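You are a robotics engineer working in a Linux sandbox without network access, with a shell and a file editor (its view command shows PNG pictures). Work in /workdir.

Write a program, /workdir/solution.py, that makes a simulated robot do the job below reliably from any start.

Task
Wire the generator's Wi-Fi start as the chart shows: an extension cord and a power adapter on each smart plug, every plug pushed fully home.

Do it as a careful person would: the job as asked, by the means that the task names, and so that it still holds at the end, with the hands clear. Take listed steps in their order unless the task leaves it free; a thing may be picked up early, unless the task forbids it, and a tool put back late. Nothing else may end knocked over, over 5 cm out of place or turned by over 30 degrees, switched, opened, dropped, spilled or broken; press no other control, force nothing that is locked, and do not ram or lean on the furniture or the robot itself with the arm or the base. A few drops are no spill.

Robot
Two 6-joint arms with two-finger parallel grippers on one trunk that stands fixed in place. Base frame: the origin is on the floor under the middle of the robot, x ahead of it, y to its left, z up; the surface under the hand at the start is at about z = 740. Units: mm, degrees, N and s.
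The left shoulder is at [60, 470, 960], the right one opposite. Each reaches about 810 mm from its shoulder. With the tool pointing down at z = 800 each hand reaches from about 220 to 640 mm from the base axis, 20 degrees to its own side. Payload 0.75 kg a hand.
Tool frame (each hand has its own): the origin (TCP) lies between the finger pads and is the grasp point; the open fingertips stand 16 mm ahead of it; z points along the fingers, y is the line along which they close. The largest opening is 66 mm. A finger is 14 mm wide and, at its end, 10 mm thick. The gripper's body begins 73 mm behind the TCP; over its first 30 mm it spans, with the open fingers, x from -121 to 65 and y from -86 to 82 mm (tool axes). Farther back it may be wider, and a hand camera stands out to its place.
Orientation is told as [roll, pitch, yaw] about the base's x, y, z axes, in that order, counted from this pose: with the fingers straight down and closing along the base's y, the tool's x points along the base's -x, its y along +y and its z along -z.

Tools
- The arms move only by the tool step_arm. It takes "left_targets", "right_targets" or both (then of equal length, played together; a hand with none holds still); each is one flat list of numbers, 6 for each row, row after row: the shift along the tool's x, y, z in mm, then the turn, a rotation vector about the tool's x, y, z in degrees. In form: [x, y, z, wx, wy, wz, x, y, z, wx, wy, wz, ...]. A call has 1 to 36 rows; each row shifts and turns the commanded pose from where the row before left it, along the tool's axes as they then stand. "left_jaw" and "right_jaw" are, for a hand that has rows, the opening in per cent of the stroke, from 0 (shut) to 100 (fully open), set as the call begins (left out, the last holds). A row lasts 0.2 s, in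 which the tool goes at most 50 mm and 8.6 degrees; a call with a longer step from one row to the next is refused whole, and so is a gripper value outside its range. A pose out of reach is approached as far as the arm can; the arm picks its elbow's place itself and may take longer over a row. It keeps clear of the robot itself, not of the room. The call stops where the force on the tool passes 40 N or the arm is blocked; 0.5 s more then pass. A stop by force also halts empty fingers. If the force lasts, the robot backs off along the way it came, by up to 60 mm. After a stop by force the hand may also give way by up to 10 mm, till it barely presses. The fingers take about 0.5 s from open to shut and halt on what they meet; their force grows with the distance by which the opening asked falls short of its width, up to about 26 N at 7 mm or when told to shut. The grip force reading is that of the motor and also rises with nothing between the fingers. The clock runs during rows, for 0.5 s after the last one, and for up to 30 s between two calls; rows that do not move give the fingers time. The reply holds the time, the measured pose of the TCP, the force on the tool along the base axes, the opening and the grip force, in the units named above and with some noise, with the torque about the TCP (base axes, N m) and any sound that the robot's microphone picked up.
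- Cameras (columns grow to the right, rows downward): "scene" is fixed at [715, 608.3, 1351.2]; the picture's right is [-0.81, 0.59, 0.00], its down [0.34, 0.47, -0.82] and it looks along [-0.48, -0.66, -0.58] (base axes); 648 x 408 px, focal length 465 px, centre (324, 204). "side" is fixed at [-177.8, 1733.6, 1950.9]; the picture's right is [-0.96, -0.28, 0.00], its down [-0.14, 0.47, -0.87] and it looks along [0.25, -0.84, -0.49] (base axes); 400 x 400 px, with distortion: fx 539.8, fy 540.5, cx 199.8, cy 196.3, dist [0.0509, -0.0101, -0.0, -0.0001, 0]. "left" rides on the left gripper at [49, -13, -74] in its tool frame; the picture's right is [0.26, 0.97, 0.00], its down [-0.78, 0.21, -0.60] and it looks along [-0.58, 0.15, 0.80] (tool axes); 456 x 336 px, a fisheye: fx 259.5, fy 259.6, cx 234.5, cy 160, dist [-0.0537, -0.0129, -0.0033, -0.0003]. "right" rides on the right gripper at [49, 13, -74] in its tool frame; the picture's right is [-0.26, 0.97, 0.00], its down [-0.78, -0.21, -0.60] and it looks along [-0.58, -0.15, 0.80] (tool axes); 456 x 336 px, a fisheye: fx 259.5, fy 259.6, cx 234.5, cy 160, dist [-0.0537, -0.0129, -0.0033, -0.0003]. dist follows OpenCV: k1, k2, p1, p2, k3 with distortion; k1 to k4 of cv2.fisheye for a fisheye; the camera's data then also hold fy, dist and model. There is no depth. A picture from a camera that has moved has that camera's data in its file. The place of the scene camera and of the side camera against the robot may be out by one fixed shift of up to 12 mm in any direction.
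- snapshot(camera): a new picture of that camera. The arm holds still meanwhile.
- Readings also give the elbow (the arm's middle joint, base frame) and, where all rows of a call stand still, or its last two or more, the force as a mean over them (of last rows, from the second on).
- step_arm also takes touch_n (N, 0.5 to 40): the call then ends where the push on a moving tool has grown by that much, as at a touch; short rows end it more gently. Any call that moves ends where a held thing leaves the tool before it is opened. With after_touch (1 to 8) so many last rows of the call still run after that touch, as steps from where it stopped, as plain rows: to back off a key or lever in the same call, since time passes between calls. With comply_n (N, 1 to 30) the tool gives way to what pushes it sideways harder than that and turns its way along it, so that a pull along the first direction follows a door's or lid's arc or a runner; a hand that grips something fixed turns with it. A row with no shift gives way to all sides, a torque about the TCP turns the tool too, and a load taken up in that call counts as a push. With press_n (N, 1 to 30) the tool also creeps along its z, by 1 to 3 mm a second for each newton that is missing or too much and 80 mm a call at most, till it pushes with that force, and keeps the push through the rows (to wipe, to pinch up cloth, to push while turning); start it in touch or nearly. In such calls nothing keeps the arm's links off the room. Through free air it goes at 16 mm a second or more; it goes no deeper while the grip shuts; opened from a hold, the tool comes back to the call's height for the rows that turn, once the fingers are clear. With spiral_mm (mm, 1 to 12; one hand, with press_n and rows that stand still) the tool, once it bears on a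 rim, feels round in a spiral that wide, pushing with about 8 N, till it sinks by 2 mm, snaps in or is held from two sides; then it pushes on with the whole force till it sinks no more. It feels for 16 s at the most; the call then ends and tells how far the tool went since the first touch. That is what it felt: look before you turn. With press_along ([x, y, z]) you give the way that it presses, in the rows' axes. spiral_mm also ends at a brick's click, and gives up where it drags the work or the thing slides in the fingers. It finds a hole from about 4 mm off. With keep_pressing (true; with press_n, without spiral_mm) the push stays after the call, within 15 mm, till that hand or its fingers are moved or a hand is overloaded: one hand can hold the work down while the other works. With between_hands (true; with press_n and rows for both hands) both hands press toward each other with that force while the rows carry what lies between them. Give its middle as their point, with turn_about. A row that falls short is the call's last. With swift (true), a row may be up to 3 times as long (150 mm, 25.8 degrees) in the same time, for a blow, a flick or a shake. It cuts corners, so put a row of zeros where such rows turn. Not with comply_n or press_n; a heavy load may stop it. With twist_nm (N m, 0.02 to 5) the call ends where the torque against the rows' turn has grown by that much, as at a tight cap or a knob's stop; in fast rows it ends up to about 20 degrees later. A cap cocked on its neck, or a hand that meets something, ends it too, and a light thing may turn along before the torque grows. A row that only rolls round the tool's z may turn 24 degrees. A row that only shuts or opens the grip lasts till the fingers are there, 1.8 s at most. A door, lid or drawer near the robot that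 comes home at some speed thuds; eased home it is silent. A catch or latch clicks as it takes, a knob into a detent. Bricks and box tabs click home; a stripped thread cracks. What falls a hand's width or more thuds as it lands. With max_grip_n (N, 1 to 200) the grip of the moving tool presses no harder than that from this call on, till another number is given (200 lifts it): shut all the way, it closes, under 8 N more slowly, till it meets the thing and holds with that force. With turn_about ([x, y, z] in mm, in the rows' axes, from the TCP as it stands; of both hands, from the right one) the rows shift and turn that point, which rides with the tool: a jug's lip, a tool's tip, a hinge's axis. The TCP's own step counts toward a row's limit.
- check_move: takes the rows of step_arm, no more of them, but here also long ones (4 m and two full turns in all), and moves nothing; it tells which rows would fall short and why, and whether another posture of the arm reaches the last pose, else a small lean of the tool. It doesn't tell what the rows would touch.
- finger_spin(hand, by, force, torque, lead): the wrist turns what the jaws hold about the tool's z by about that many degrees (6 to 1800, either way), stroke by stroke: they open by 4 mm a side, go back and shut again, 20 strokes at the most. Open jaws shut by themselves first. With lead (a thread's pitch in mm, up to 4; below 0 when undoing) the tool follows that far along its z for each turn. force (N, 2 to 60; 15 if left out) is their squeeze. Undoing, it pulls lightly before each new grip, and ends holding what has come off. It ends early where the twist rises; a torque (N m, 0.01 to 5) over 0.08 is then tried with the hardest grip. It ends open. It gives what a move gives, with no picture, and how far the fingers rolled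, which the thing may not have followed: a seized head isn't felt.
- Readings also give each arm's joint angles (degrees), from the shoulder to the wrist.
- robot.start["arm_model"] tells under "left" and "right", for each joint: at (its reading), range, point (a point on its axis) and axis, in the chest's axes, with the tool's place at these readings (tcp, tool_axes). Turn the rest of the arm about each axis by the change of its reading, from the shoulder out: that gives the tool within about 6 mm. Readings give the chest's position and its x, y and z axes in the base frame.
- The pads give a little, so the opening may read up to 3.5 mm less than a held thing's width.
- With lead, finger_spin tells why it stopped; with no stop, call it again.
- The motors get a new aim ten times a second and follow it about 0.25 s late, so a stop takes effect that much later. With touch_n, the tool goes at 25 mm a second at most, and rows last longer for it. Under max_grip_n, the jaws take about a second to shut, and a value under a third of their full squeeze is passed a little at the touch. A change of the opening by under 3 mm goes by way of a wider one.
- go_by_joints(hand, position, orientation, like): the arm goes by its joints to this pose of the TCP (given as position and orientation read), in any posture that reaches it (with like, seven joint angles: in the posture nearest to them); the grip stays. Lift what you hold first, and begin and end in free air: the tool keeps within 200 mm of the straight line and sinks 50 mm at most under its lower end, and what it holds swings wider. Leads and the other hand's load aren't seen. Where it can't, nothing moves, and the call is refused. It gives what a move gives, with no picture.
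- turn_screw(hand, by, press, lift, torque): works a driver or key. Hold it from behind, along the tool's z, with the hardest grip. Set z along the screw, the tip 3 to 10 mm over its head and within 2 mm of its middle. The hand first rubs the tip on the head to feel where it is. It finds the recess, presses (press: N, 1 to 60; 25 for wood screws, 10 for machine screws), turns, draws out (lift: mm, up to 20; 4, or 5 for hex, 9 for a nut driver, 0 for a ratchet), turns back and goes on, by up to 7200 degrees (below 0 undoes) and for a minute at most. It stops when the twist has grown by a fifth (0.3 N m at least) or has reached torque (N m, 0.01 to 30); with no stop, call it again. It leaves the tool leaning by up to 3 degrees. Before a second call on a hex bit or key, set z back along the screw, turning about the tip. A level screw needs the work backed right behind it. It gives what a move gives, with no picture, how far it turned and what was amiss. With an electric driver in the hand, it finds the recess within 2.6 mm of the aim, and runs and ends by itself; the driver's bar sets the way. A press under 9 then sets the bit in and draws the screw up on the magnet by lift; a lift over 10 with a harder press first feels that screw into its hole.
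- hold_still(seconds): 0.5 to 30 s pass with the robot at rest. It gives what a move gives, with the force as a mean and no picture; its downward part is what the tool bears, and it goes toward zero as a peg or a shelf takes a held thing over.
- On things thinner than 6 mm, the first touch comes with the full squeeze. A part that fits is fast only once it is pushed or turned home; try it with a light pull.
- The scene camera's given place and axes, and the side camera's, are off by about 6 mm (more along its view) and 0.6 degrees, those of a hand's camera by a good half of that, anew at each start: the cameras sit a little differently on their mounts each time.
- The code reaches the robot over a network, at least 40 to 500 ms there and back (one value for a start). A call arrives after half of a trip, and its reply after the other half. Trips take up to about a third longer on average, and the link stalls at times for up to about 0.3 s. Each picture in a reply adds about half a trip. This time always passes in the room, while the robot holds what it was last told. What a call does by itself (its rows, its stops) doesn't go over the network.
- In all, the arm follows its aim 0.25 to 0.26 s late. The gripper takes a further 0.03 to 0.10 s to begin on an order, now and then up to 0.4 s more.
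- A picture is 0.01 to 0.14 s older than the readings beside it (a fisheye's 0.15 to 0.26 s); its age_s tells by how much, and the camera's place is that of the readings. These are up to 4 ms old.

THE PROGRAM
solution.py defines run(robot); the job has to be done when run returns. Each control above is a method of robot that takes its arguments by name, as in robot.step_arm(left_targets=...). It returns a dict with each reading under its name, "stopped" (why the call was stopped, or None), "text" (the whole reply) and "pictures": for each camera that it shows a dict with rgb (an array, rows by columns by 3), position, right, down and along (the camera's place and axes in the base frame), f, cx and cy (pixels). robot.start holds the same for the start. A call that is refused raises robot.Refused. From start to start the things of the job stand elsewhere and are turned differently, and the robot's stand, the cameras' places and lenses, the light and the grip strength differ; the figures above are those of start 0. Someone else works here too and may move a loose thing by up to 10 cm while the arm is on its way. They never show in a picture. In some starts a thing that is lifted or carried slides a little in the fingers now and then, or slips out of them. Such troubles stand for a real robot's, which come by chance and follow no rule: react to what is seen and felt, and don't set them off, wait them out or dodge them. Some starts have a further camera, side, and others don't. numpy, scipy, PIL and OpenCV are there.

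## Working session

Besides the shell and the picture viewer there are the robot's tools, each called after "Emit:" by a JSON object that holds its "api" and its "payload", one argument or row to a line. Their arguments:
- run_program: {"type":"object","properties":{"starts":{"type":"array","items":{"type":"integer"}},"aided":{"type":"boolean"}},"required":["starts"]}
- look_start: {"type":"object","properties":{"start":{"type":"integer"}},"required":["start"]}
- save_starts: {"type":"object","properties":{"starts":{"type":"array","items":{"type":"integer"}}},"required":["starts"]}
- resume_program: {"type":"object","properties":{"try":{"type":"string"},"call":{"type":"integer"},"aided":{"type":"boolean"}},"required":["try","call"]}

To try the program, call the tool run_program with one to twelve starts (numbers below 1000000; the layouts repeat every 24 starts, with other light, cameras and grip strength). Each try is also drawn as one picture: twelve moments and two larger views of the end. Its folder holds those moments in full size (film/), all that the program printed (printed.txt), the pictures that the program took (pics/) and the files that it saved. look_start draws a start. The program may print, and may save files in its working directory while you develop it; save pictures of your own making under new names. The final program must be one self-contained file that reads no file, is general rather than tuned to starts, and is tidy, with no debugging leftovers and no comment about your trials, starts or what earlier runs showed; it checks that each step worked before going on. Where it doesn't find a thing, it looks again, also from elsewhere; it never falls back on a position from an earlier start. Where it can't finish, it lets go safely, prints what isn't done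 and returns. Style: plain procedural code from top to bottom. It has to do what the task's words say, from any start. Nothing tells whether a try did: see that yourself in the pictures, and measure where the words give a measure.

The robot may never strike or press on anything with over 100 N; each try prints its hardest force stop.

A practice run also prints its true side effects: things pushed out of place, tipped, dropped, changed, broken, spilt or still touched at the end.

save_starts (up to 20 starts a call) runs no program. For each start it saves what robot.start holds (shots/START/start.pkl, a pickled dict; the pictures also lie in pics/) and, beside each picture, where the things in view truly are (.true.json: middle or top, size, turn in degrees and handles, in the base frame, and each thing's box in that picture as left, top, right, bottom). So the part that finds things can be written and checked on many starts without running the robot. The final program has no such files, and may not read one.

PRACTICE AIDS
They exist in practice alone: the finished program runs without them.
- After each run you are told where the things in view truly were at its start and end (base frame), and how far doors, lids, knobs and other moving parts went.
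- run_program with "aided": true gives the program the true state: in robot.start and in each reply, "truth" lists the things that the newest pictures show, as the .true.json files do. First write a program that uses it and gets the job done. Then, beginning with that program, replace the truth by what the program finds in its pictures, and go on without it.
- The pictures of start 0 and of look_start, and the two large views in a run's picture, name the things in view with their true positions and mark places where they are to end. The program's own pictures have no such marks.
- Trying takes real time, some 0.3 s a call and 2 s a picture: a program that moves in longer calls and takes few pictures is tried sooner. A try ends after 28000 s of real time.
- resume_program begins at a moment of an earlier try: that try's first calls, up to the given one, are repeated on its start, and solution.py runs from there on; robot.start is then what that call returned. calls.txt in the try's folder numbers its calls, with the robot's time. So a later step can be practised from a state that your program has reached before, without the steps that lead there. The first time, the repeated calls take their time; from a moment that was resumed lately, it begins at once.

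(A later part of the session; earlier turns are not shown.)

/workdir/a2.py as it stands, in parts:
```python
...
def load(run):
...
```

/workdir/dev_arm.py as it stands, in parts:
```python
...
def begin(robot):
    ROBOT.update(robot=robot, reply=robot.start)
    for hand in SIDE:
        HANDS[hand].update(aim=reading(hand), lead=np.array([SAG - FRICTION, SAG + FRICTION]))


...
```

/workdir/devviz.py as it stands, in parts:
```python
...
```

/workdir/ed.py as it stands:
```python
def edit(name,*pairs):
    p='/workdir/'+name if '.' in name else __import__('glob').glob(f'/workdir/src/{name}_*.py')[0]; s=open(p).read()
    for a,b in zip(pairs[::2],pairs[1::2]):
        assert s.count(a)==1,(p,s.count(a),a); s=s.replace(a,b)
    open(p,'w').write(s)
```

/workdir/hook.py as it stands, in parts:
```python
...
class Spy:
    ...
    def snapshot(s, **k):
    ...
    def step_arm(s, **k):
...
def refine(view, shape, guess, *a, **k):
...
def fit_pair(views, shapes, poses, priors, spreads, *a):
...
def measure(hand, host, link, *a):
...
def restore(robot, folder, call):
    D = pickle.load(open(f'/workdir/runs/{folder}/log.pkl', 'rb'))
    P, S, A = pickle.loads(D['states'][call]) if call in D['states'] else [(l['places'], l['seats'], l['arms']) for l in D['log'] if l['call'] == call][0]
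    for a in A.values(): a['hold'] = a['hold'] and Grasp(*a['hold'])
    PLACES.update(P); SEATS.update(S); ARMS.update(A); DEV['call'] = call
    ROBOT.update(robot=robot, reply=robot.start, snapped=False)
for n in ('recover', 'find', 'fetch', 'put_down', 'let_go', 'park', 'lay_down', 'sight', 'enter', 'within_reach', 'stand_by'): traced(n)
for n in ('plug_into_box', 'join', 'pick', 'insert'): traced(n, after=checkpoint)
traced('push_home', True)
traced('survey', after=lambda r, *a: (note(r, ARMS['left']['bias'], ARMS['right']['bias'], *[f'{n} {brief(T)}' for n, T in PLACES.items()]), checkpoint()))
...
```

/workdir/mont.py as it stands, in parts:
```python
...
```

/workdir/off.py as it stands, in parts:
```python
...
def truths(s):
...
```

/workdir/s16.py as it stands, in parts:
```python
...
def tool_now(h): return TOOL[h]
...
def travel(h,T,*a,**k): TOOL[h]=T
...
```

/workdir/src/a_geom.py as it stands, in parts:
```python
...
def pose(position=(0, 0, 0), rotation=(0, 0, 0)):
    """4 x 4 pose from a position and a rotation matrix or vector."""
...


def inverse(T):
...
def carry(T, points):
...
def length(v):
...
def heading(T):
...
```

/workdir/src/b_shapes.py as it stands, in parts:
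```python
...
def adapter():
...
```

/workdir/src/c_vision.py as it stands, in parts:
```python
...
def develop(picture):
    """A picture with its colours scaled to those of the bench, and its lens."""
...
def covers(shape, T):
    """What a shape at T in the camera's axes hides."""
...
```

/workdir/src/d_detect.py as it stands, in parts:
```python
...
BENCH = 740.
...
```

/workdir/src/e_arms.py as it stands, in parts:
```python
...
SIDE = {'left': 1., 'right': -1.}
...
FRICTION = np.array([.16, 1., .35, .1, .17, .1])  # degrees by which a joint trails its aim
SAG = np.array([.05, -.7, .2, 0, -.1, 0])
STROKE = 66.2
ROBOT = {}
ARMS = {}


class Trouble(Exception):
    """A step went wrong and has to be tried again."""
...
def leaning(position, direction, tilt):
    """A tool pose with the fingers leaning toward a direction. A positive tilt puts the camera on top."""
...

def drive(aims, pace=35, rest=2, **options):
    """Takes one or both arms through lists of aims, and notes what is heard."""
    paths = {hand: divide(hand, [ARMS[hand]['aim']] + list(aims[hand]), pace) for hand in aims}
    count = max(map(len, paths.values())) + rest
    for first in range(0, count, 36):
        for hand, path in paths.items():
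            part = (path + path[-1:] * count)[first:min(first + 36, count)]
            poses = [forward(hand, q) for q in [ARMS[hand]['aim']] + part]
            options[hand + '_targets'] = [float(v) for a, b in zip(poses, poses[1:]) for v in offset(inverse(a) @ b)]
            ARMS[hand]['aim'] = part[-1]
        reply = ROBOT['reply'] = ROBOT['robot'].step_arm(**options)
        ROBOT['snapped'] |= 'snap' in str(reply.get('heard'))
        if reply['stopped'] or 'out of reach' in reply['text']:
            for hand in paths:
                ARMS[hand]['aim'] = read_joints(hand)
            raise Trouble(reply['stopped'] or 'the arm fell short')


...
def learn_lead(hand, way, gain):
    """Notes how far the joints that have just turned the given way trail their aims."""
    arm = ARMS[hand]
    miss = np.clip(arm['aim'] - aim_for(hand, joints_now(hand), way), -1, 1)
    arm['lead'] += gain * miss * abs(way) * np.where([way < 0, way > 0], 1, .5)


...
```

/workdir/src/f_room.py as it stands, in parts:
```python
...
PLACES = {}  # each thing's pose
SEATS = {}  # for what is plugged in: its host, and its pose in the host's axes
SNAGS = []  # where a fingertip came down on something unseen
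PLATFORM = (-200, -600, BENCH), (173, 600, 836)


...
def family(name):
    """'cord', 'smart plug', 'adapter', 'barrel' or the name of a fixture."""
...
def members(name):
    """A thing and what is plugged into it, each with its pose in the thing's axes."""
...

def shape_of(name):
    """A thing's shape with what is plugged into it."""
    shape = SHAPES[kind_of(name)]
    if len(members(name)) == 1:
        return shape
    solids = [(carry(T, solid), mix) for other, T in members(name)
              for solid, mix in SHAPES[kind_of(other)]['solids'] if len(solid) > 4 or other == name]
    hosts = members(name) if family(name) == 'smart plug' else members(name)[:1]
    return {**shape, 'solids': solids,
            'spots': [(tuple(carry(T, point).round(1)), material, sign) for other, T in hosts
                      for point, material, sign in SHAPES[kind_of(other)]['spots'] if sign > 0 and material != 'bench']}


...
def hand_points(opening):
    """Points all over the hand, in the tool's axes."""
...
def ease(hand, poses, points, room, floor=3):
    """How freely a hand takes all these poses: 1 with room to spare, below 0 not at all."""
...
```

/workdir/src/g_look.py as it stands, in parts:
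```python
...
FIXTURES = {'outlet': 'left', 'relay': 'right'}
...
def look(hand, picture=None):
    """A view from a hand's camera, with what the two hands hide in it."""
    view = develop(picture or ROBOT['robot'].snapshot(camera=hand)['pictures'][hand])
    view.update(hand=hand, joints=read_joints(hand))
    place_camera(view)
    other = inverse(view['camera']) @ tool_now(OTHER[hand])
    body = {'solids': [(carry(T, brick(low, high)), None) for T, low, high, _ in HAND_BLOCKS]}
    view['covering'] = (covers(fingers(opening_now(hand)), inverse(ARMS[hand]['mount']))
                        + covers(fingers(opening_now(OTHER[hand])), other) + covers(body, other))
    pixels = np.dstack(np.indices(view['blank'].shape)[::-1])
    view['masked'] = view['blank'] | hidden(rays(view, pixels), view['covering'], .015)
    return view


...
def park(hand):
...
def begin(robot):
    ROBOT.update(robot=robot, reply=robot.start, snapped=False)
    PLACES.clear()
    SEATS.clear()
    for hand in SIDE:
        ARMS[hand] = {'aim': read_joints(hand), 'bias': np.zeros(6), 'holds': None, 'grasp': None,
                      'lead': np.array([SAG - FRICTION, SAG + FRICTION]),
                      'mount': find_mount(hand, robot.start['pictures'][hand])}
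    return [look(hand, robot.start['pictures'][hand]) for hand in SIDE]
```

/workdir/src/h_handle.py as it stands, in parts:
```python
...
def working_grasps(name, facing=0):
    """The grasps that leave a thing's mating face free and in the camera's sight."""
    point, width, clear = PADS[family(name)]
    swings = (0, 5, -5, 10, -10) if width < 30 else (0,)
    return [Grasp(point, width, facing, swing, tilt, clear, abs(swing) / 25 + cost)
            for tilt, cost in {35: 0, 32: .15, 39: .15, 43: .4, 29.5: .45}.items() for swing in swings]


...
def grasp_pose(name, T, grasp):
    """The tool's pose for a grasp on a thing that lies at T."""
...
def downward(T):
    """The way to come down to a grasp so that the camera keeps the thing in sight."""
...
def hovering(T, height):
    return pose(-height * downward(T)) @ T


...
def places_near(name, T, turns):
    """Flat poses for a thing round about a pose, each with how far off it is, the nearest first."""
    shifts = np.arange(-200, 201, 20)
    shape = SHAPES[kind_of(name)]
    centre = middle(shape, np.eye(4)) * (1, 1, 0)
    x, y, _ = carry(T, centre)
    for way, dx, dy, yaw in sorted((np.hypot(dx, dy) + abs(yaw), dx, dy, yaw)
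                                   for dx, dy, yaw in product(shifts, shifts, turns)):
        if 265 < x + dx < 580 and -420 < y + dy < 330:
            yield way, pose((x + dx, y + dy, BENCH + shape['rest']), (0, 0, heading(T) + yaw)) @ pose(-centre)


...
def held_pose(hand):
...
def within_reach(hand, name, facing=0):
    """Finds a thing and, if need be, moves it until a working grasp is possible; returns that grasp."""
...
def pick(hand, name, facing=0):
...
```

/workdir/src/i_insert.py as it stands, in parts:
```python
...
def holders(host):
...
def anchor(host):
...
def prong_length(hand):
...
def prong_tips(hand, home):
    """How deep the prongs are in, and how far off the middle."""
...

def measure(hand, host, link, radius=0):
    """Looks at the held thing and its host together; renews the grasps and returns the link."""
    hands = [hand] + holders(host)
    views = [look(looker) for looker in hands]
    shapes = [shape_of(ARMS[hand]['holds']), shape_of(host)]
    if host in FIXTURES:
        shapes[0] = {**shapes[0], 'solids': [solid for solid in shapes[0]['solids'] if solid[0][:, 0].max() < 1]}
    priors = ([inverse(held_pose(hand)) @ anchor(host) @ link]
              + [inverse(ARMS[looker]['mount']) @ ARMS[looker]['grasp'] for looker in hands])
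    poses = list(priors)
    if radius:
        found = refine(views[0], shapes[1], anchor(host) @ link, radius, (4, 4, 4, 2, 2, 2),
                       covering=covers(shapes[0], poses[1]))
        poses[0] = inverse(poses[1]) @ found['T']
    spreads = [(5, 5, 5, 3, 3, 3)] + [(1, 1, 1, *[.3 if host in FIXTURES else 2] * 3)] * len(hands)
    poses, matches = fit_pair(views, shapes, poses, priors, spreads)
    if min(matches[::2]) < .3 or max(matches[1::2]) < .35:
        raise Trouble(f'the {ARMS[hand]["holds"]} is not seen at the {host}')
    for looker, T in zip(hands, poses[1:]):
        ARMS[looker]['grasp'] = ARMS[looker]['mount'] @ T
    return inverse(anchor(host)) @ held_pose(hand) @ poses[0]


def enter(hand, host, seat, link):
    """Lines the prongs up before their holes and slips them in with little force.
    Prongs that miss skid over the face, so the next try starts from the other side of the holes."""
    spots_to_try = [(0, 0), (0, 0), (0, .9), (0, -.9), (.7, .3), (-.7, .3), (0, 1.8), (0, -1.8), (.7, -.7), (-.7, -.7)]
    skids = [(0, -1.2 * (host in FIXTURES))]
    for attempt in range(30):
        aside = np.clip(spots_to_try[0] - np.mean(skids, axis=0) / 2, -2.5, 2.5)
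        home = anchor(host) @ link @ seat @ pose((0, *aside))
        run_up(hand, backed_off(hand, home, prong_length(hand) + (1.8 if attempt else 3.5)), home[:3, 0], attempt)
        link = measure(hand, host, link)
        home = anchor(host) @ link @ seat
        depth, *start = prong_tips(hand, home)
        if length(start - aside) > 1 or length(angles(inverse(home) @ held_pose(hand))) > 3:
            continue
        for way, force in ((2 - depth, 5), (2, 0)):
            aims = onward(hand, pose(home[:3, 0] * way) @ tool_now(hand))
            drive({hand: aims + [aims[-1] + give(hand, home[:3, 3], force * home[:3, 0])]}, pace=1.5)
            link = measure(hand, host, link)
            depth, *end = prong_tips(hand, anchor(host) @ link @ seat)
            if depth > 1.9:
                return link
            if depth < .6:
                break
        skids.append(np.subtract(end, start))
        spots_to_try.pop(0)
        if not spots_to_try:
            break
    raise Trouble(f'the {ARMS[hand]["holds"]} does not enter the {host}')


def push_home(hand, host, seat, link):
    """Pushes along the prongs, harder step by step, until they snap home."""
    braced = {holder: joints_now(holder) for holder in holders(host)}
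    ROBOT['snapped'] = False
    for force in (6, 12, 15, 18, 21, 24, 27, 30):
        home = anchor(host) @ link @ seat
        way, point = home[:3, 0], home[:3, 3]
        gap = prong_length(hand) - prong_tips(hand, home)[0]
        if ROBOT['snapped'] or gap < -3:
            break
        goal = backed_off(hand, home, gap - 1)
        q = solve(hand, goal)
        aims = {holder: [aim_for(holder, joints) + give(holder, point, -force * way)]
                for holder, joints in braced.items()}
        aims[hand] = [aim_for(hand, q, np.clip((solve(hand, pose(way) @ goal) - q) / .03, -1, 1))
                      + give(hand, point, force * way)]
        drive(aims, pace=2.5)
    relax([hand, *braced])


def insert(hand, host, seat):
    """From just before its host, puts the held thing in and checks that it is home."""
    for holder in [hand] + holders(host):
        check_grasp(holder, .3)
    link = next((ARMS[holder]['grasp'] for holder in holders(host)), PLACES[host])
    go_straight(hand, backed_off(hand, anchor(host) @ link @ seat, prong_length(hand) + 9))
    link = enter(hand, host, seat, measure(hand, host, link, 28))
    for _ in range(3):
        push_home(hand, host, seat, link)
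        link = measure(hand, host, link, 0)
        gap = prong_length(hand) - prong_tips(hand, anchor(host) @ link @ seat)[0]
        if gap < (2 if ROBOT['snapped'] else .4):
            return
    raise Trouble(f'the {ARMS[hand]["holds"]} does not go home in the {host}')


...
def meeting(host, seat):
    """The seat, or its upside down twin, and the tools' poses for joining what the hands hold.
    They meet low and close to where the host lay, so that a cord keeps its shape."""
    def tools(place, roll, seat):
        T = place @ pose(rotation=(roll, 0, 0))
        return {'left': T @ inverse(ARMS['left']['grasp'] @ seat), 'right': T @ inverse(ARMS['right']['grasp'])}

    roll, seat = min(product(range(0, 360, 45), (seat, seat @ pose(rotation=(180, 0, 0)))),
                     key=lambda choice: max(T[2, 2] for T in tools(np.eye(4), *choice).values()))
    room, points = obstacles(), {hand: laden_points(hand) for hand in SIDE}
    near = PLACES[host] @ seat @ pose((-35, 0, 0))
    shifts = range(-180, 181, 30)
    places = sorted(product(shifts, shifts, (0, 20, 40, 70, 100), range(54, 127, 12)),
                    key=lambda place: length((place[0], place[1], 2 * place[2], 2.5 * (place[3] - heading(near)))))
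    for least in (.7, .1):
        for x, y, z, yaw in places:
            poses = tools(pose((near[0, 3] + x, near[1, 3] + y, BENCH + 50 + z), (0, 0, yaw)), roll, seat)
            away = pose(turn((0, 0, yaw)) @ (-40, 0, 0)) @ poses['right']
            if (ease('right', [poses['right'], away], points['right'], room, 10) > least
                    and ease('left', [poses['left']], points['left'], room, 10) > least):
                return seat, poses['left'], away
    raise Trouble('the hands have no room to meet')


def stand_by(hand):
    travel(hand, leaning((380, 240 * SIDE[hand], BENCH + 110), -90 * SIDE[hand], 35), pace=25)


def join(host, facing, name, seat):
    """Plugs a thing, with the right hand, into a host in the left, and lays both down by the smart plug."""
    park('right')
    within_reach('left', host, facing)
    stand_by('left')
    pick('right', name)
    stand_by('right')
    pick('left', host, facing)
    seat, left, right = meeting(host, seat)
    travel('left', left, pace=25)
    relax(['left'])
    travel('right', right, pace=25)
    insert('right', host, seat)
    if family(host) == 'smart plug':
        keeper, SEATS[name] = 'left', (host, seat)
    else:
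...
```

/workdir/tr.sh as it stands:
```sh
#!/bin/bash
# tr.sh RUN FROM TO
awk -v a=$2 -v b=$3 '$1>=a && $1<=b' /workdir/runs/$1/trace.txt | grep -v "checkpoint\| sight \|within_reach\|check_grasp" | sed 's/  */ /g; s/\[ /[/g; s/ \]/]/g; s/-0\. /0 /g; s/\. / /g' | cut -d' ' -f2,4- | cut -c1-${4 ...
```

```bash
cd /workdir; python3 -c "
exec(open('off.py').read())
for s in (13,0,4):
  for t in truths(s):
    if 'lead' in t['name'] or 'adapter' in t['name'] or 'barrel' in t['name'] or 'extension' in t['name']: print(s,{k:v for k,v in t.items() if k!='box'})
"; ./tr.sh 028_start13 180 192 170; sed -n 184,190p runs/028_start13/calls.txt | cut -c1-200
```

```text
13 {'name': 'short orange extension cord', 'centre': [504.0, 298.0, 747.0], 'corners': [[463.0, 181.0, 749.0], [521.0, 169.0, 747.0], [544.0, 384.0, 743.0], [471.0, 390.0, 748.0]], 'top_z': 751.0}
13 {'name': 'short green extension cord', 'centre': [421.0, 265.0, 745.0], 'corners': [[327.0, 178.0, 750.0], [376.0, 145.0, 750.0], [498.0, 335.0, 743.0], [456.0, 363.0, 743.0]], 'top_z': 750.0}
13 {'name': 'adapter lead', 'centre': [499.0, -277.0, 743.0], 'corners': [[454.0, -394.0, 741.0], [499.0, -403.0, 741.0], [559.0, -127.0, 746.0], [495.0, -138.0, 755.0]], 'top_z': 756.0}
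13 {'name': 'power adapter', 'centre': [495.0, -108.0, 755.0], 'size': [56.0, 30.0, 63.0], 'yaw': 0.0, 'tilt': 90, 'foot_top_z': [740.0, 770.0]}
13 {'name': 'barrel plug', 'centre': [559.0, -105.0, 746.0], 'size': [13.0, 13.0, 46.0], 'yaw': 0.0, 'tilt': 90, 'foot_top_z': [740.0, 753.0]}
13 {'name': 'adapter lead', 'centre': [327.0, -389.0, 743.0], 'corners': [[262.0, -496.0, 741.0], [303.0, -514.0, 741.0], [409.0, -256.0, 746.0], [345.0, -244.0, 755.0]], 'top_z': 756.0}
13 {'name': 'power adapter', 'centre': [355.0, -216.0, 755.0], 'size': [56.0, 30.0, 63.0], 'yaw': -20.0, 'tilt': 90, 'foot_top_z': [740.0, 770.0]}
13 {'name': 'barrel plug', 'centre': [416.0, -236.0, 746.0], 'size': [13.0, 13.0, 46.0], 'yaw': -20.0, 'tilt': 90, 'foot_top_z': [740.0, 753.0]}
0 {'name': 'short orange extension cord', 'centre': [344.0, 224.0, 749.0], 'corners': [[271.0, 299.0, 751.0], [379.0, 101.0, 750.0], [435.0, 133.0, 751.0], [314.0, 323.0, 746.0]], 'top_z': 753.0}
0 {'name': 'short green extension cord', 'centre': [305.0, 222.0, 748.0], 'corners': [[268.0, 99.0, 750.0], [319.0, 96.0, 755.0], [339.0, 320.0, 746.0], [296.0, 328.0, 753.0]], 'top_z': 755.0}
0 {'name': 'adapter lead', 'centre': [453.0, -323.0, 743.0], 'corners': [[409.0, -441.0, 741.0], [454.0, -448.0, 741.0], [499.0, -165.0, 746.0], [441.0, -194.0, 755.0]], 'top_z': 756.0}
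0 {'name': 'power adapter', 'centre': [432.0, -165.0, 755.0], 'size': [56.0, 30.0, 63.0], 'yaw': 17.0, 'tilt': 90, 'foot_top_z': [740.0, 770.0]}
0 {'name': 'barrel plug', 'centre': [493.0, -144.0, 746.0], 'size': [13.0, 13.0, 46.0], 'yaw': 17.0, 'tilt': 90, 'foot_top_z': [740.0, 753.0]}
0 {'name': 'adapter lead', 'centre': [246.0, -427.0, 742.0], 'corners': [[175.0, -532.0, 737.0], [217.0, -548.0, 742.0], [337.0, -299.0, 746.0], [274.0, -283.0, 755.0]], 'top_z': 756.0}
0 {'name': 'power adapter', 'centre': [286.0, -256.0, 755.0], 'size': [56.0, 30.0, 63.0], 'yaw': -24.0, 'tilt': 90, 'foot_top_z': [740.0, 770.0]}
0 {'name': 'barrel plug', 'centre': [345.0, -279.0, 746.0], 'size': [13.0, 13.0, 46.0], 'yaw': -24.0, 'tilt': 90, 'foot_top_z': [740.0, 753.0]}
4 {'name': 'short orange extension cord', 'centre': [486.0, 248.0, 745.0], 'corners': [[432.0, 132.0, 750.0], [491.0, 120.0, 750.0], [531.0, 342.0, 743.0], [482.0, 352.0, 743.0]], 'top_z': 750.0}
4 {'name': 'short green extension cord', 'centre': [372.0, 265.0, 745.0], 'corners': [[303.0, 156.0, 750.0], [360.0, 137.0, 750.0], [428.0, 352.0, 743.0], [381.0, 368.0, 743.0]], 'top_z': 750.0}
4 {'name': 'adapter lead', 'centre': [466.0, -328.0, 743.0], 'corners': [[437.0, -172.0, 755.0], [453.0, -451.0, 741.0], [499.0, -448.0, 741.0], [496.0, -198.0, 746.0]], 'top_z': 756.0}
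4 {'name': 'power adapter', 'centre': [453.0, -147.0, 755.0], 'size': [56.0, 30.0, 63.0], 'yaw': -33.0, 'tilt': 90, 'foot_top_z': [740.0, 770.0]}
4 {'name': 'barrel plug', 'centre': [508.0, -180.0, 746.0], 'size': [13.0, 13.0, 46.0], 'yaw': -33.0, 'tilt': 90, 'foot_top_z': [740.0, 753.0]}
4 {'name': 'adapter lead', 'centre': [275.0, -413.0, 737.0], 'corners': [[210.0, -519.0, 717.0], [243.0, -536.0, 737.0], [364.0, -285.0, 746.0], [301.0, -270.0, 755.0]], 'top_z': 756.0}
4 {'name': 'power adapter', 'centre': [313.0, -242.0, 755.0], 'size': [56.0, 30.0, 63.0], 'yaw': -24.0, 'tilt': 90, 'foot_top_z': [740.0, 770.0]}
4 {'name': 'barrel plug', 'centre': [373.0, -265.0, 746.0], 'size': [13.0, 13.0, 46.0], 'yaw': -24.0, 'tilt': 90, 'foot_top_z': [740.0, 753.0]}
180 before shutting: miss (base) [-0.4 1.2 -0.6] F [-3.7 2.2 3.2]
182 opening 26.0
183 fit m0.84 sh0.70 d [0.7 -1 0.8 0 -0.6 -4.1]
183 pads [-16.2 -0.1 1.4] lean 34
183 meeting green socket [0 0 0.]/180
183 meet [354 151 798.]/-122 [302 87 794.]/55
187 TEXT ['heard: pop']
187 insert right green socket [0 0 0.]/180
188 fit m0.79 sh0.85 d [-0.1 0 -0.2 0.1 0.3 -0.1]
188 pads [-17.5 5.1 -2.] lean 35
189 fit m0.85 sh0.70 d [0.1 0 -0.1 0.1 -0.1 0.3]
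189 pads [-16.2 0 1.5] lean 34
192 fit m0.91 sh0.51 d [1.2 0.8 -1.8 0.2 -0.2 -0.2]
192 pair [0.79, 0.92, 0.86, 0.72] dX [1 0.8 -2.2 0.6 0.4 -0.5] slip [0 0.1 -0.1 0.2 0.2 0.1] [0.1 0 0.2 0.3 -0.4 0.]
192 tips [-9.6 -2.8 -3.8] ang [-0.1 1.1 0.2]
192 enter right green socket [0 0 0.]/180 [12 0 21.]/5
184 459.8 s step_arm
185 461.4 s step_arm
186 469.8 s step_arm
187 474.2 s step_arm
188 474.5 s snapshot
189 475.5 s snapshot
190 477.6 s step_arm
```

```bash
cd /workdir; python3 show.py 028_start13 '[186,187,188,189,190,191,192]' 1.3 '(0,0,456,336)' nodots
```

```text
(no output)
```

View /workdir/v/a.png

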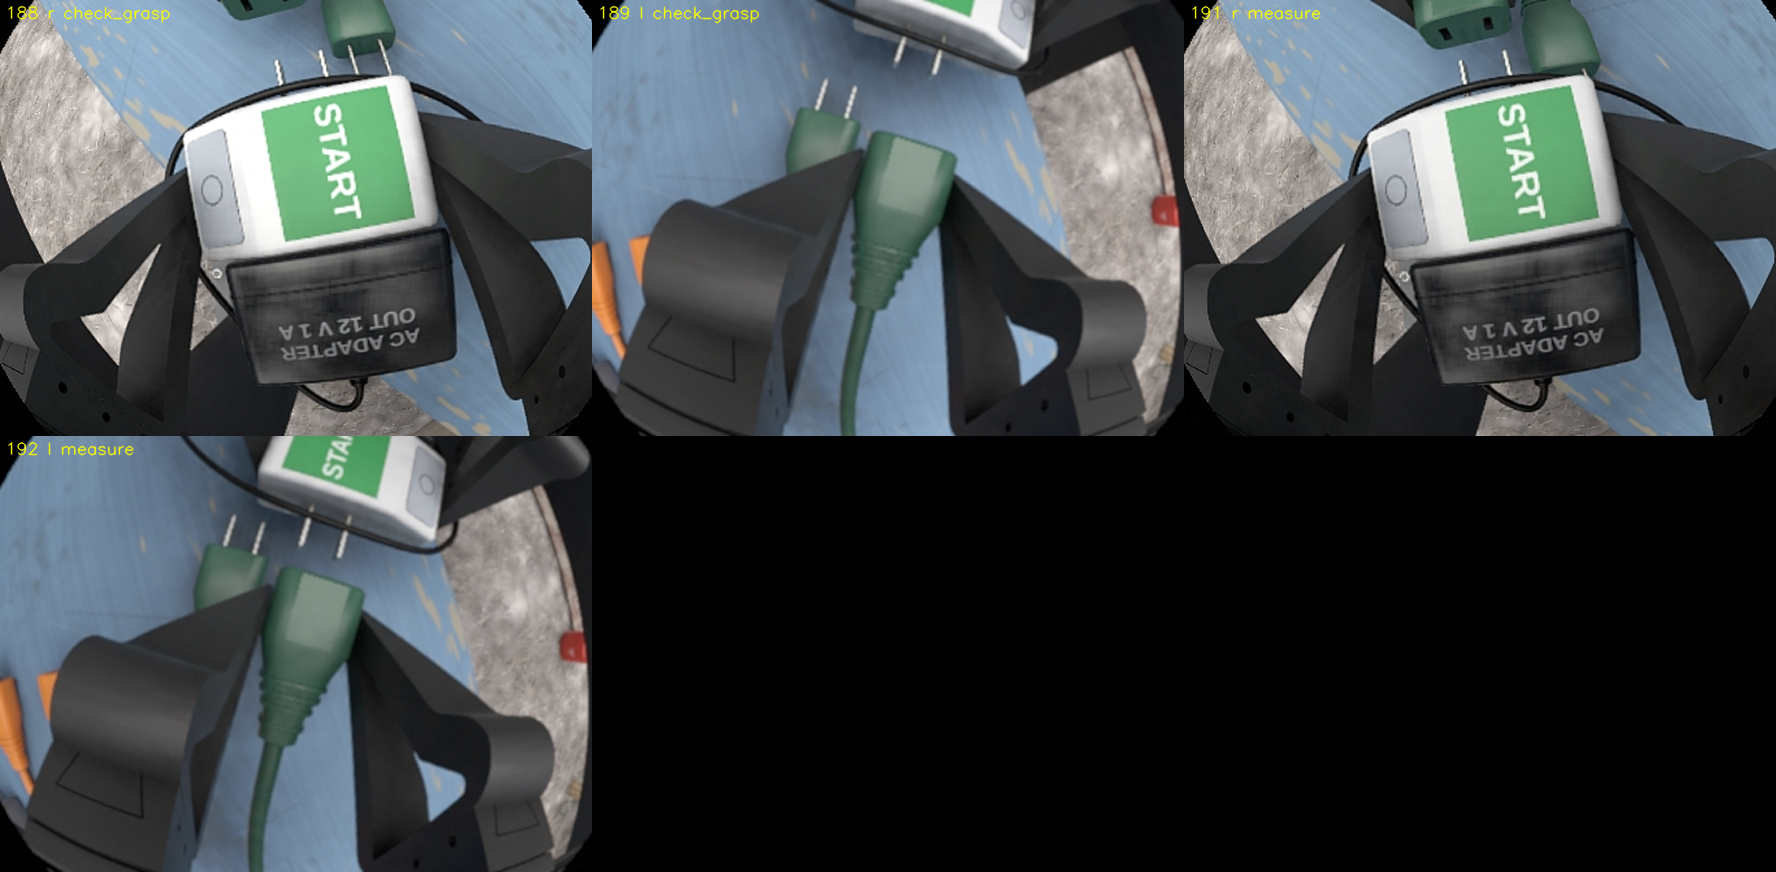

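```bash
cd /workdir; python3 - <<'E'
import pickle
L=pickle.load(open('runs/028_start13/log.pkl','rb'))['log']
print([(l['call'],l['hand'][0],l['tag']) for l in L if 100<l['call']<186])
E
python3 show.py 028_start13 '[105,107,114,127,128,131,149,150,163,165,167,171]' 1 '(0,0,456,336)' nodots
```

```text
[(102, 'l', 'look_at'), (105, 'r', 'look_at'), (107, 'r', 'sight'), (109, 'r', 'sight'), (113, 'r', 'check_grasp'), (116, 'l', 'look_at'), (118, 'l', 'sight'), (120, 'l', 'sight'), (122, 'l', 'sight'), (126, 'l', 'check_grasp'), (130, 'r', 'check_grasp'), (131, 'l', 'check_grasp'), (133, 'r', 'measure'), (134, 'l', 'measure'), (136, 'r', 'measure'), (137, 'l', 'measure'), (139, 'r', 'measure'), (140, 'l', 'measure'), (142, 'r', 'measure'), (143, 'l', 'measure'), (149, 'r', 'measure'), (150, 'l', 'measure'), (159, 'l', 'look_at'), (162, 'r', 'look_at'), (164, 'r', 'sight'), (166, 'r', 'sight'), (168, 'r', 'sight'), (172, 'r', 'check_grasp'), (175, 'l', 'look_at'), (177, 'l', 'sight'), (179, 'l', 'sight'), (183, 'l', 'check_grasp')]
```

View /workdir/v/a.png

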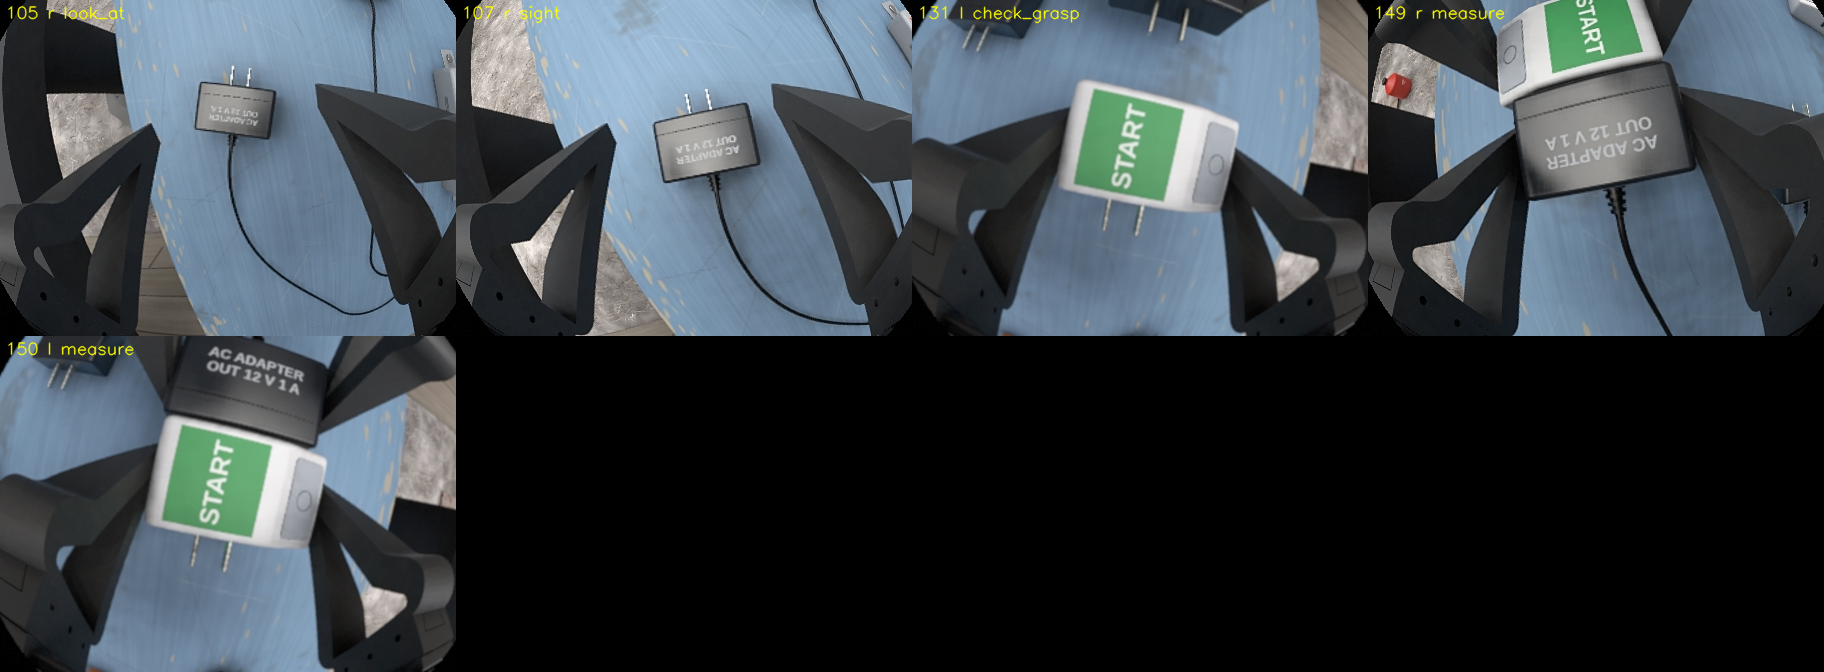

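```bash
cd /workdir; python3 show.py 028_start13 '[162,168,172,183]' 1 '(0,0,456,336)' nodots
```

```text
(no output)
```

View /workdir/v/a.png

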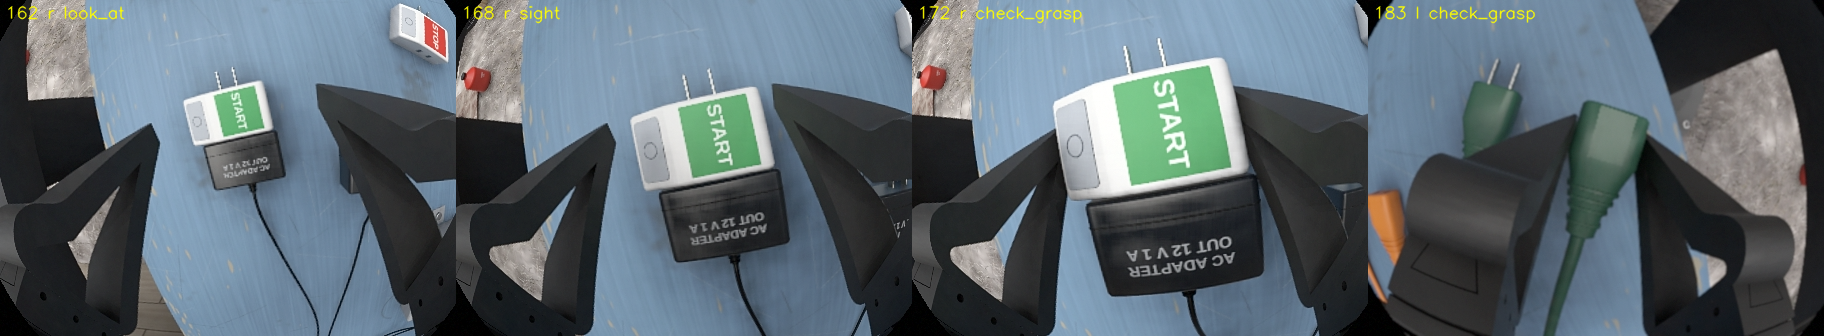

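```bash
cd /workdir; python3 - <<'E'
exec(open('off.py').read())
D=np.array([SAG - FRICTION, SAG + FRICTION])
for run in ('027_start0','027_start2','027_start3','028_start4','028_start5','028_start6'):
    L=pickle.load(open(f'runs/{run}/log.pkl','rb'))['log']
    for h in SIDE:
        A=np.array([l['arms'][h]['lead']-D for l in L])
        print(run,h[0],'min',A.min((0,1)),'max',A.max((0,1)))
E
./tr.sh 028_start5 208 228 140
```

```text
027_start0 l min [-0.13 -0.64 -0.35 -0.66 -0.44 -1.77] max [0.31 0.88 0.92 1.87 1.16 0.89]
027_start0 r min [-0.17  0.   -1.26 -0.17 -0.4  -0.64] max [0.67 1.08 0.17 1.17 0.44 0.87]
027_start2 l min [-0.02 -0.74 -0.92 -0.48 -0.95 -1.49] max [0.98 1.36 0.55 2.5  0.67 0.82]
027_start2 r min [-0.37 -0.5  -0.54 -0.99 -0.6  -1.63] max [0.03 0.39 0.58 1.64 0.75 0.94]
027_start3 l min [-0.46 -0.5  -0.93 -0.9  -0.67 -0.67] max [0.06 0.83 0.75 0.97 1.24 0.9 ]
027_start3 r min [-0.41 -0.07 -1.15 -0.97 -0.63 -1.43] max [0.13 1.32 0.12 1.27 0.75 0.75]
028_start4 l min [-0.08  0.   -0.14 -0.77 -0.71 -1.21] max [0.25 0.6  0.71 1.83 0.64 1.49]
028_start4 r min [-0.29 -1.04 -1.   -1.19 -0.19 -1.02] max [0.23 0.52 0.52 1.51 0.71 0.88]
028_start5 l min [-0.43 -0.08 -0.42 -0.8  -1.22 -0.96] max [0.04 0.69 0.48 1.65 0.81 1.05]
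028_start5 r min [-0.15 -0.03 -0.84 -0.88 -0.66 -1.85] max [0.29 0.46 0.42 1.85 0.71 0.78]
028_start6 l min [-0.2  -0.27 -0.47 -0.32 -0.22 -1.16] max [0.3  0.63 0.49 1.45 0.6  0.53]
028_start6 r min [-0.63 -0.14 -1.01 -0.7  -0.36 -1.19] max [2.35 0.64 0.75 1.78 0.68 0.77]
208 find right red smart plug
208 glance right red smart plug [571.8 -51.9 755.5] 0 200
210 take right red smart plug G((-18.5, 5.1) f180 s0 t-43) False
212 fit m0.73 sh1.00 d [0.6 0.1 -0.1 -1 1.2 -0.2]
213 run_up miss [-3.3 -1.7 -1.7 -0.1 -0.4 0.]
214 fit m0.68 sh1.00 d [-0.6 0.5 0.3 -0.1 -0.1 0.2]
215 run_up miss [-0.8 -1.1 0.2 0.2 0.1 0.1]
216 fit m0.67 sh1.00 d [-0.8 1.1 0.3 0 0.1 -1.7]
217 run_up miss [-0.1 -0.1 -0.3 0 -0.4 -0.]
218 fit m0.59 sh1.00 d [-0.1 1.8 0.1 -0.1 0.3 -0.1]
219 run_up miss [-1 0.1 -0.2 0 0 -0.2]
220 fit m0.69 sh1.00 d [-0.8 0.8 0.5 0.1 -0.5 -2.4]
221 run_up miss [0 -0.1 0.5 0 0.3 0.1]
222 fit m0.64 sh1.00 d [-0.6 2.1 0.1 -0.2 0.1 -0.6]
223 run_up miss [1 -0.5 -0.5 0.1 0.2 -0.3]
224 fit m0.63 sh0.98 d [-0.6 1.7 0 -0.1 0.2 -1.6]
225 run_up miss [0.5 -0.2 0.3 0.2 0.2 -0.1]
226 fit m0.62 sh1.00 d [-0.1 0.7 0.1 0.3 0 -0.2]
227 run_up miss [1 0 -0.2 -0.2 0.1 -0.1]
228 fit m0.63 sh1.00 d [-0.9 0.9 0.2 -0.2 0.3 -2.]
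228 TROUBLE the hand does not settle over the red smart plug
228 recover
```

```bash
cd /workdir; cp -r src old/src_028; python3 - <<'E'
from ed import edit
edit('e',
"""SAG = np.array([.05, -.7, .2, 0, -.1, 0])
""","""SAG = np.array([.05, -.7, .2, 0, -.1, 0])
USUAL_LEAD = np.array([SAG - FRICTION, SAG + FRICTION])  # of the aim over the joint, turning either way
LEAD_SPREAD = np.array([.8, 1.3, 1.3, 2.5, 1.3, 2])
""",
"""        reply = ROBOT['reply'] = ROBOT['robot'].step_arm(**options)
        ROBOT['snapped'] |= 'snap' in str(reply.get('heard'))
""","""        reply = ROBOT['reply'] = listen(ROBOT['robot'].step_arm(**options))
""",
"""def drive(aims, pace=35, rest=2, **options):
    \"\"\"Takes one or both arms through lists of aims, and notes what is heard.\"\"\"
""","""def listen(reply):
    \"\"\"A plug snaps as it goes home, and pops as it is pulled out.\"\"\"
    HEARD.update(sound for sound in ('snap', 'pop') if sound in str(reply.get('heard')))
    return reply


def drive(aims, pace=35, rest=2, **options):
    \"\"\"Takes one or both arms through lists of aims.\"\"\"
""",
"ARMS = {}\n","ARMS = {}\nHEARD = set()\n",
"""    arm['lead'] += gain * miss * abs(way) * np.where([way < 0, way > 0], 1, .5)
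""","""    arm['lead'] = np.clip(arm['lead'] + gain * miss * np.where([way < 0, way > 0], 1, .5),
                          USUAL_LEAD - LEAD_SPREAD, USUAL_LEAD + LEAD_SPREAD)
""")
edit('f',"PLATFORM = (-200, -600, BENCH), (173, 600, 836)\n","PLATFORM = (-200, -600, BENCH), (185, 600, 840)\nTETHER = 500  # how far an adapter's lead reaches without strain\n",
"""def shape_of(name):""","""def tethered(name, T):
    \"\"\"Whether a thing can lie at T without straining the lead of an adapter.\"\"\"
    return all(length(carry(T @ inside, (-47, 0, 0)) - PLACES[other.replace('adapter', 'barrel')][:3, 3]) < TETHER
               for other, inside in members(name) if family(other) == 'adapter')


def shape_of(name):""")
edit('g',"develop(picture or ROBOT['robot'].snapshot(camera=hand)['pictures'][hand])","develop(picture or listen(ROBOT['robot'].snapshot(camera=hand))['pictures'][hand])",
"""    ROBOT.update(robot=robot, reply=robot.start, snapped=False)
    PLACES.clear()
    SEATS.clear()
""","""    ROBOT.update(robot=robot, reply=robot.start)
    for record in (PLACES, SEATS, HEARD):
        record.clear()
""",
"""'grasp': None,
                      'lead': np.array([SAG - FRICTION, SAG + FRICTION]),
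""","""'grasp': None, 'lead': USUAL_LEAD,
""")
edit('h',"    swings = (0, 5, -5, 10, -10) if width < 30 else (0,)\n","    swings = {'barrel': (0, 5, -5, 10, -10), 'cord': (0, 4, -4)}.get(family(name), (0,))\n",
"abs(swing) / 25 + cost)\n            for tilt","abs(swing) * width / 300 + cost)\n            for tilt",
"    return pose(-height * downward(T)) @ T","    return pose(height * downward(T) / downward(T)[2]) @ T",
"""        if 265 < x + dx < 580 and -420 < y + dy < 330:
            yield way, pose((x + dx, y + dy, BENCH + shape['rest']), (0, 0, heading(T) + yaw)) @ pose(-centre)
""","""        place = pose((x + dx, y + dy, BENCH + shape['rest']), (0, 0, heading(T) + yaw)) @ pose(-centre)
        if 265 < x + dx < 580 and -420 < y + dy < 330 and tethered(name, place):
            yield way, place
""")
edit('i',"def measure(hand, host, link, radius=0):","def measure(hand, host, link, unsure=False):",
"""    poses = list(priors)
    if radius:
        found = refine(views[0], shapes[1], anchor(host) @ link, radius, (4, 4, 4, 2, 2, 2),
                       covering=covers(shapes[0], poses[1]))
        poses[0] = inverse(poses[1]) @ found['T']
    spreads = [(5, 5, 5, 3, 3, 3)] + [(1, 1, 1, *[.3 if host in FIXTURES else 2] * 3)] * len(hands)
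    poses, matches = fit_pair(views, shapes, poses, priors, spreads)
    if min(matches[::2]) < .3 or max(matches[1::2]) < .35:
        raise Trouble(f'the {ARMS[hand]["holds"]} is not seen at the {host}')
    for looker, T in zip(hands, poses[1:]):
        ARMS[looker]['grasp'] = ARMS[looker]['mount'] @ T
    return inverse(anchor(host)) @ held_pose(hand) @ poses[0]
""","""    starts = [pose((shift, 0, 0)) @ priors[0] for shift in ((0, -4, 4) if unsure else (0,))]
    if unsure and host in FIXTURES:
        found = refine(views[0], shapes[1], link, 28, (4, 4, 4, 2, 2, 2), covering=covers(shapes[0], priors[1]))
        starts = [inverse(priors[1]) @ found['T']]
    spreads = [(4, 3, 3, 1.5, 1.5, 1.5)] + [(1, 1, 1, *[.3 if host in FIXTURES else 2] * 3)] * len(hands)
    poses, matches = max((fit_pair(views, shapes, [start] + priors[1:], priors, spreads) for start in starts),
                         key=lambda result: sum(result[1][1::2]))
    for looker, T in zip(hands, poses[1:]):
        ARMS[looker]['grasp'] = ARMS[looker]['mount'] @ T
    link = inverse(anchor(host)) @ held_pose(hand) @ poses[0]
    astray = any(length(link[:3, 3] - ARMS[holder]['grasp'][:3, 3]) > 10 for holder in holders(host))
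    if astray or min(matches[::2]) < .3 or max(matches[1::2]) < .35:
        raise Trouble(f'the {ARMS[hand]["holds"]} is not seen at the {host}')
    return link
""",
"""        depth, *start = prong_tips(hand, home)
        if length""","""        depth, *start = prong_tips(hand, home)
        if attempt > 3 and length(start - aside) > 5:
            break
        if length""",
"""    ROBOT['snapped'] = False
""","",
"if ROBOT['snapped'] or gap < -3:","if 'snap' in HEARD or gap < -3:",
"""    link = enter(hand, host, seat, measure(hand, host, link, 28))
    for _ in range(3):
        push_home(hand, host, seat, link)
        link = measure(hand, host, link, 0)
        gap = prong_length(hand) - prong_tips(hand, anchor(host) @ link @ seat)[0]
        if gap < (2 if ROBOT['snapped'] else .4):
            return
""","""    HEARD.discard('snap')
    link = enter(hand, host, seat, measure(hand, host, link, True))
    for _ in range(2):
        push_home(hand, host, seat, link)
        if 'snap' in HEARD:
            return
        link = measure(hand, host, link)
        if prong_tips(hand, anchor(host) @ link @ seat)[0] > prong_length(hand) - .3:
            return
""",
"""            if (ease('right', [poses['right'], away], points['right'], room, 10) > least
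""","""            if (tethered(ARMS['right']['holds'], poses['right'] @ ARMS['right']['grasp'])
                    and ease('right', [poses['right'], away], points['right'], room, 10) > least
""",
"""def stand_by(hand):
    travel(hand, leaning((380, 240 * SIDE[hand], BENCH + 110), -90 * SIDE[hand], 35), pace=25)
""","""def stand_by(other):
    \"\"\"Lifts the right hand just clear of where the left has to go. Farther back it would run over its lead.\"\"\"
    x, y, _ = tool_now('right')[:3, 3]
    edge = carry(other, hand_points(STROKE))[:, 1].min()
    travel('right', leaning((np.clip(x, 330, 500), min(y, edge - 90), BENCH + 80), 90, 35), pace=25)
""",
"""    within_reach('left', host, facing)
    stand_by('left')
    pick('right', name)
    stand_by('right')
""","""    grasp = within_reach('left', host, facing)
    park('left')
    pick('right', name)
    stand_by(grasp_pose(host, PLACES[host], grasp))
""")
edit('hook.py',"ROBOT.update(robot=robot, reply=robot.start, snapped=False)","ROBOT.update(robot=robot, reply=robot.start)")
E
grep -n "snapped" src/*.py; (python3 s16.py 'range(12)' 0 > /tmp/p0.txt &  python3 s16.py 'range(12,24)' 1 > /tmp/p1.txt; wait); cat /tmp/p0.txt /tmp/p1.txt | cut -c1-330
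```

```text
0 14s fetch r START adapter; fetch l green socket; (green socket by 101); (greenS by 147); fetch r redS; fetch l or socket; (or socket by 131); meet or socket [-20. -94.  40.]; (redS by 99)
1 10s fetch r STOP barrel; (STOP barrel by 141); fetch r redS; fetch r STOP adapter; (redS by 63)
2 9s fetch r redS; (redS by 63); fetch l or plug; (or plug by 189)
3 6s fetch r redS; (redS by 176)
4 5s (greenS by 56); fetch r redS; (redS by 62)
5 6s fetch r redS; (redS by 94)
6 5s 
7 16s fetch r START adapter; (greenS by 62); fetch r redS; (redS by 65); fetch r or socket; fetch r or plug; (or plug by 197)
8 6s fetch l redS; (redS by 87)
9 11s fetch r redS; (redS by 64); fetch r STOP adapter; fetch l or socket; (or socket by 86); (redS by 100)
10 13s fetch r STOP barrel; (STOP barrel by 114); fetch r redS; fetch l or plug; (or plug by 101)
11 13s fetch r STOP barrel; (STOP barrel by 152); fetch r greenS; (greenS by 54); fetch r redS; (redS by 84); fetch l or plug
12 7s fetch r START adapter; (greenS by 80)
13 4s (greenS by 83); fetch l redS; (redS by 72)
14 15s (greenS by 172); fetch l redS; (redS by 235); (redS by 163)
15 11s fetch r STOP barrel; (STOP barrel by 88); fetch r greenS; **the or socket is out of reach**; fetch l or plug; (or plug by 119)
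16 10s fetch r STOP barrel; (STOP barrel by 82); fetch l green socket; (greenS by 64); fetch r redS; (redS by 56)
17 9s (greenS by 107); fetch l redS; (redS by 89); (redS by 99); fetch l or plug
18 9s fetch r redS; (redS by 67); fetch l green plug; (green plug by 89)
19 6s fetch l redS; (redS by 65)
20 9s fetch r STOP barrel; (STOP barrel by 82); fetch r greenS; fetch r redS
21 13s fetch r redS; (redS by 139); **the or plug is out of reach**
22 7s fetch r redS; (redS by 63)
23 12s (greenS by 50); fetch l green socket; (green socket by 60); fetch r redS; fetch l green plug
```

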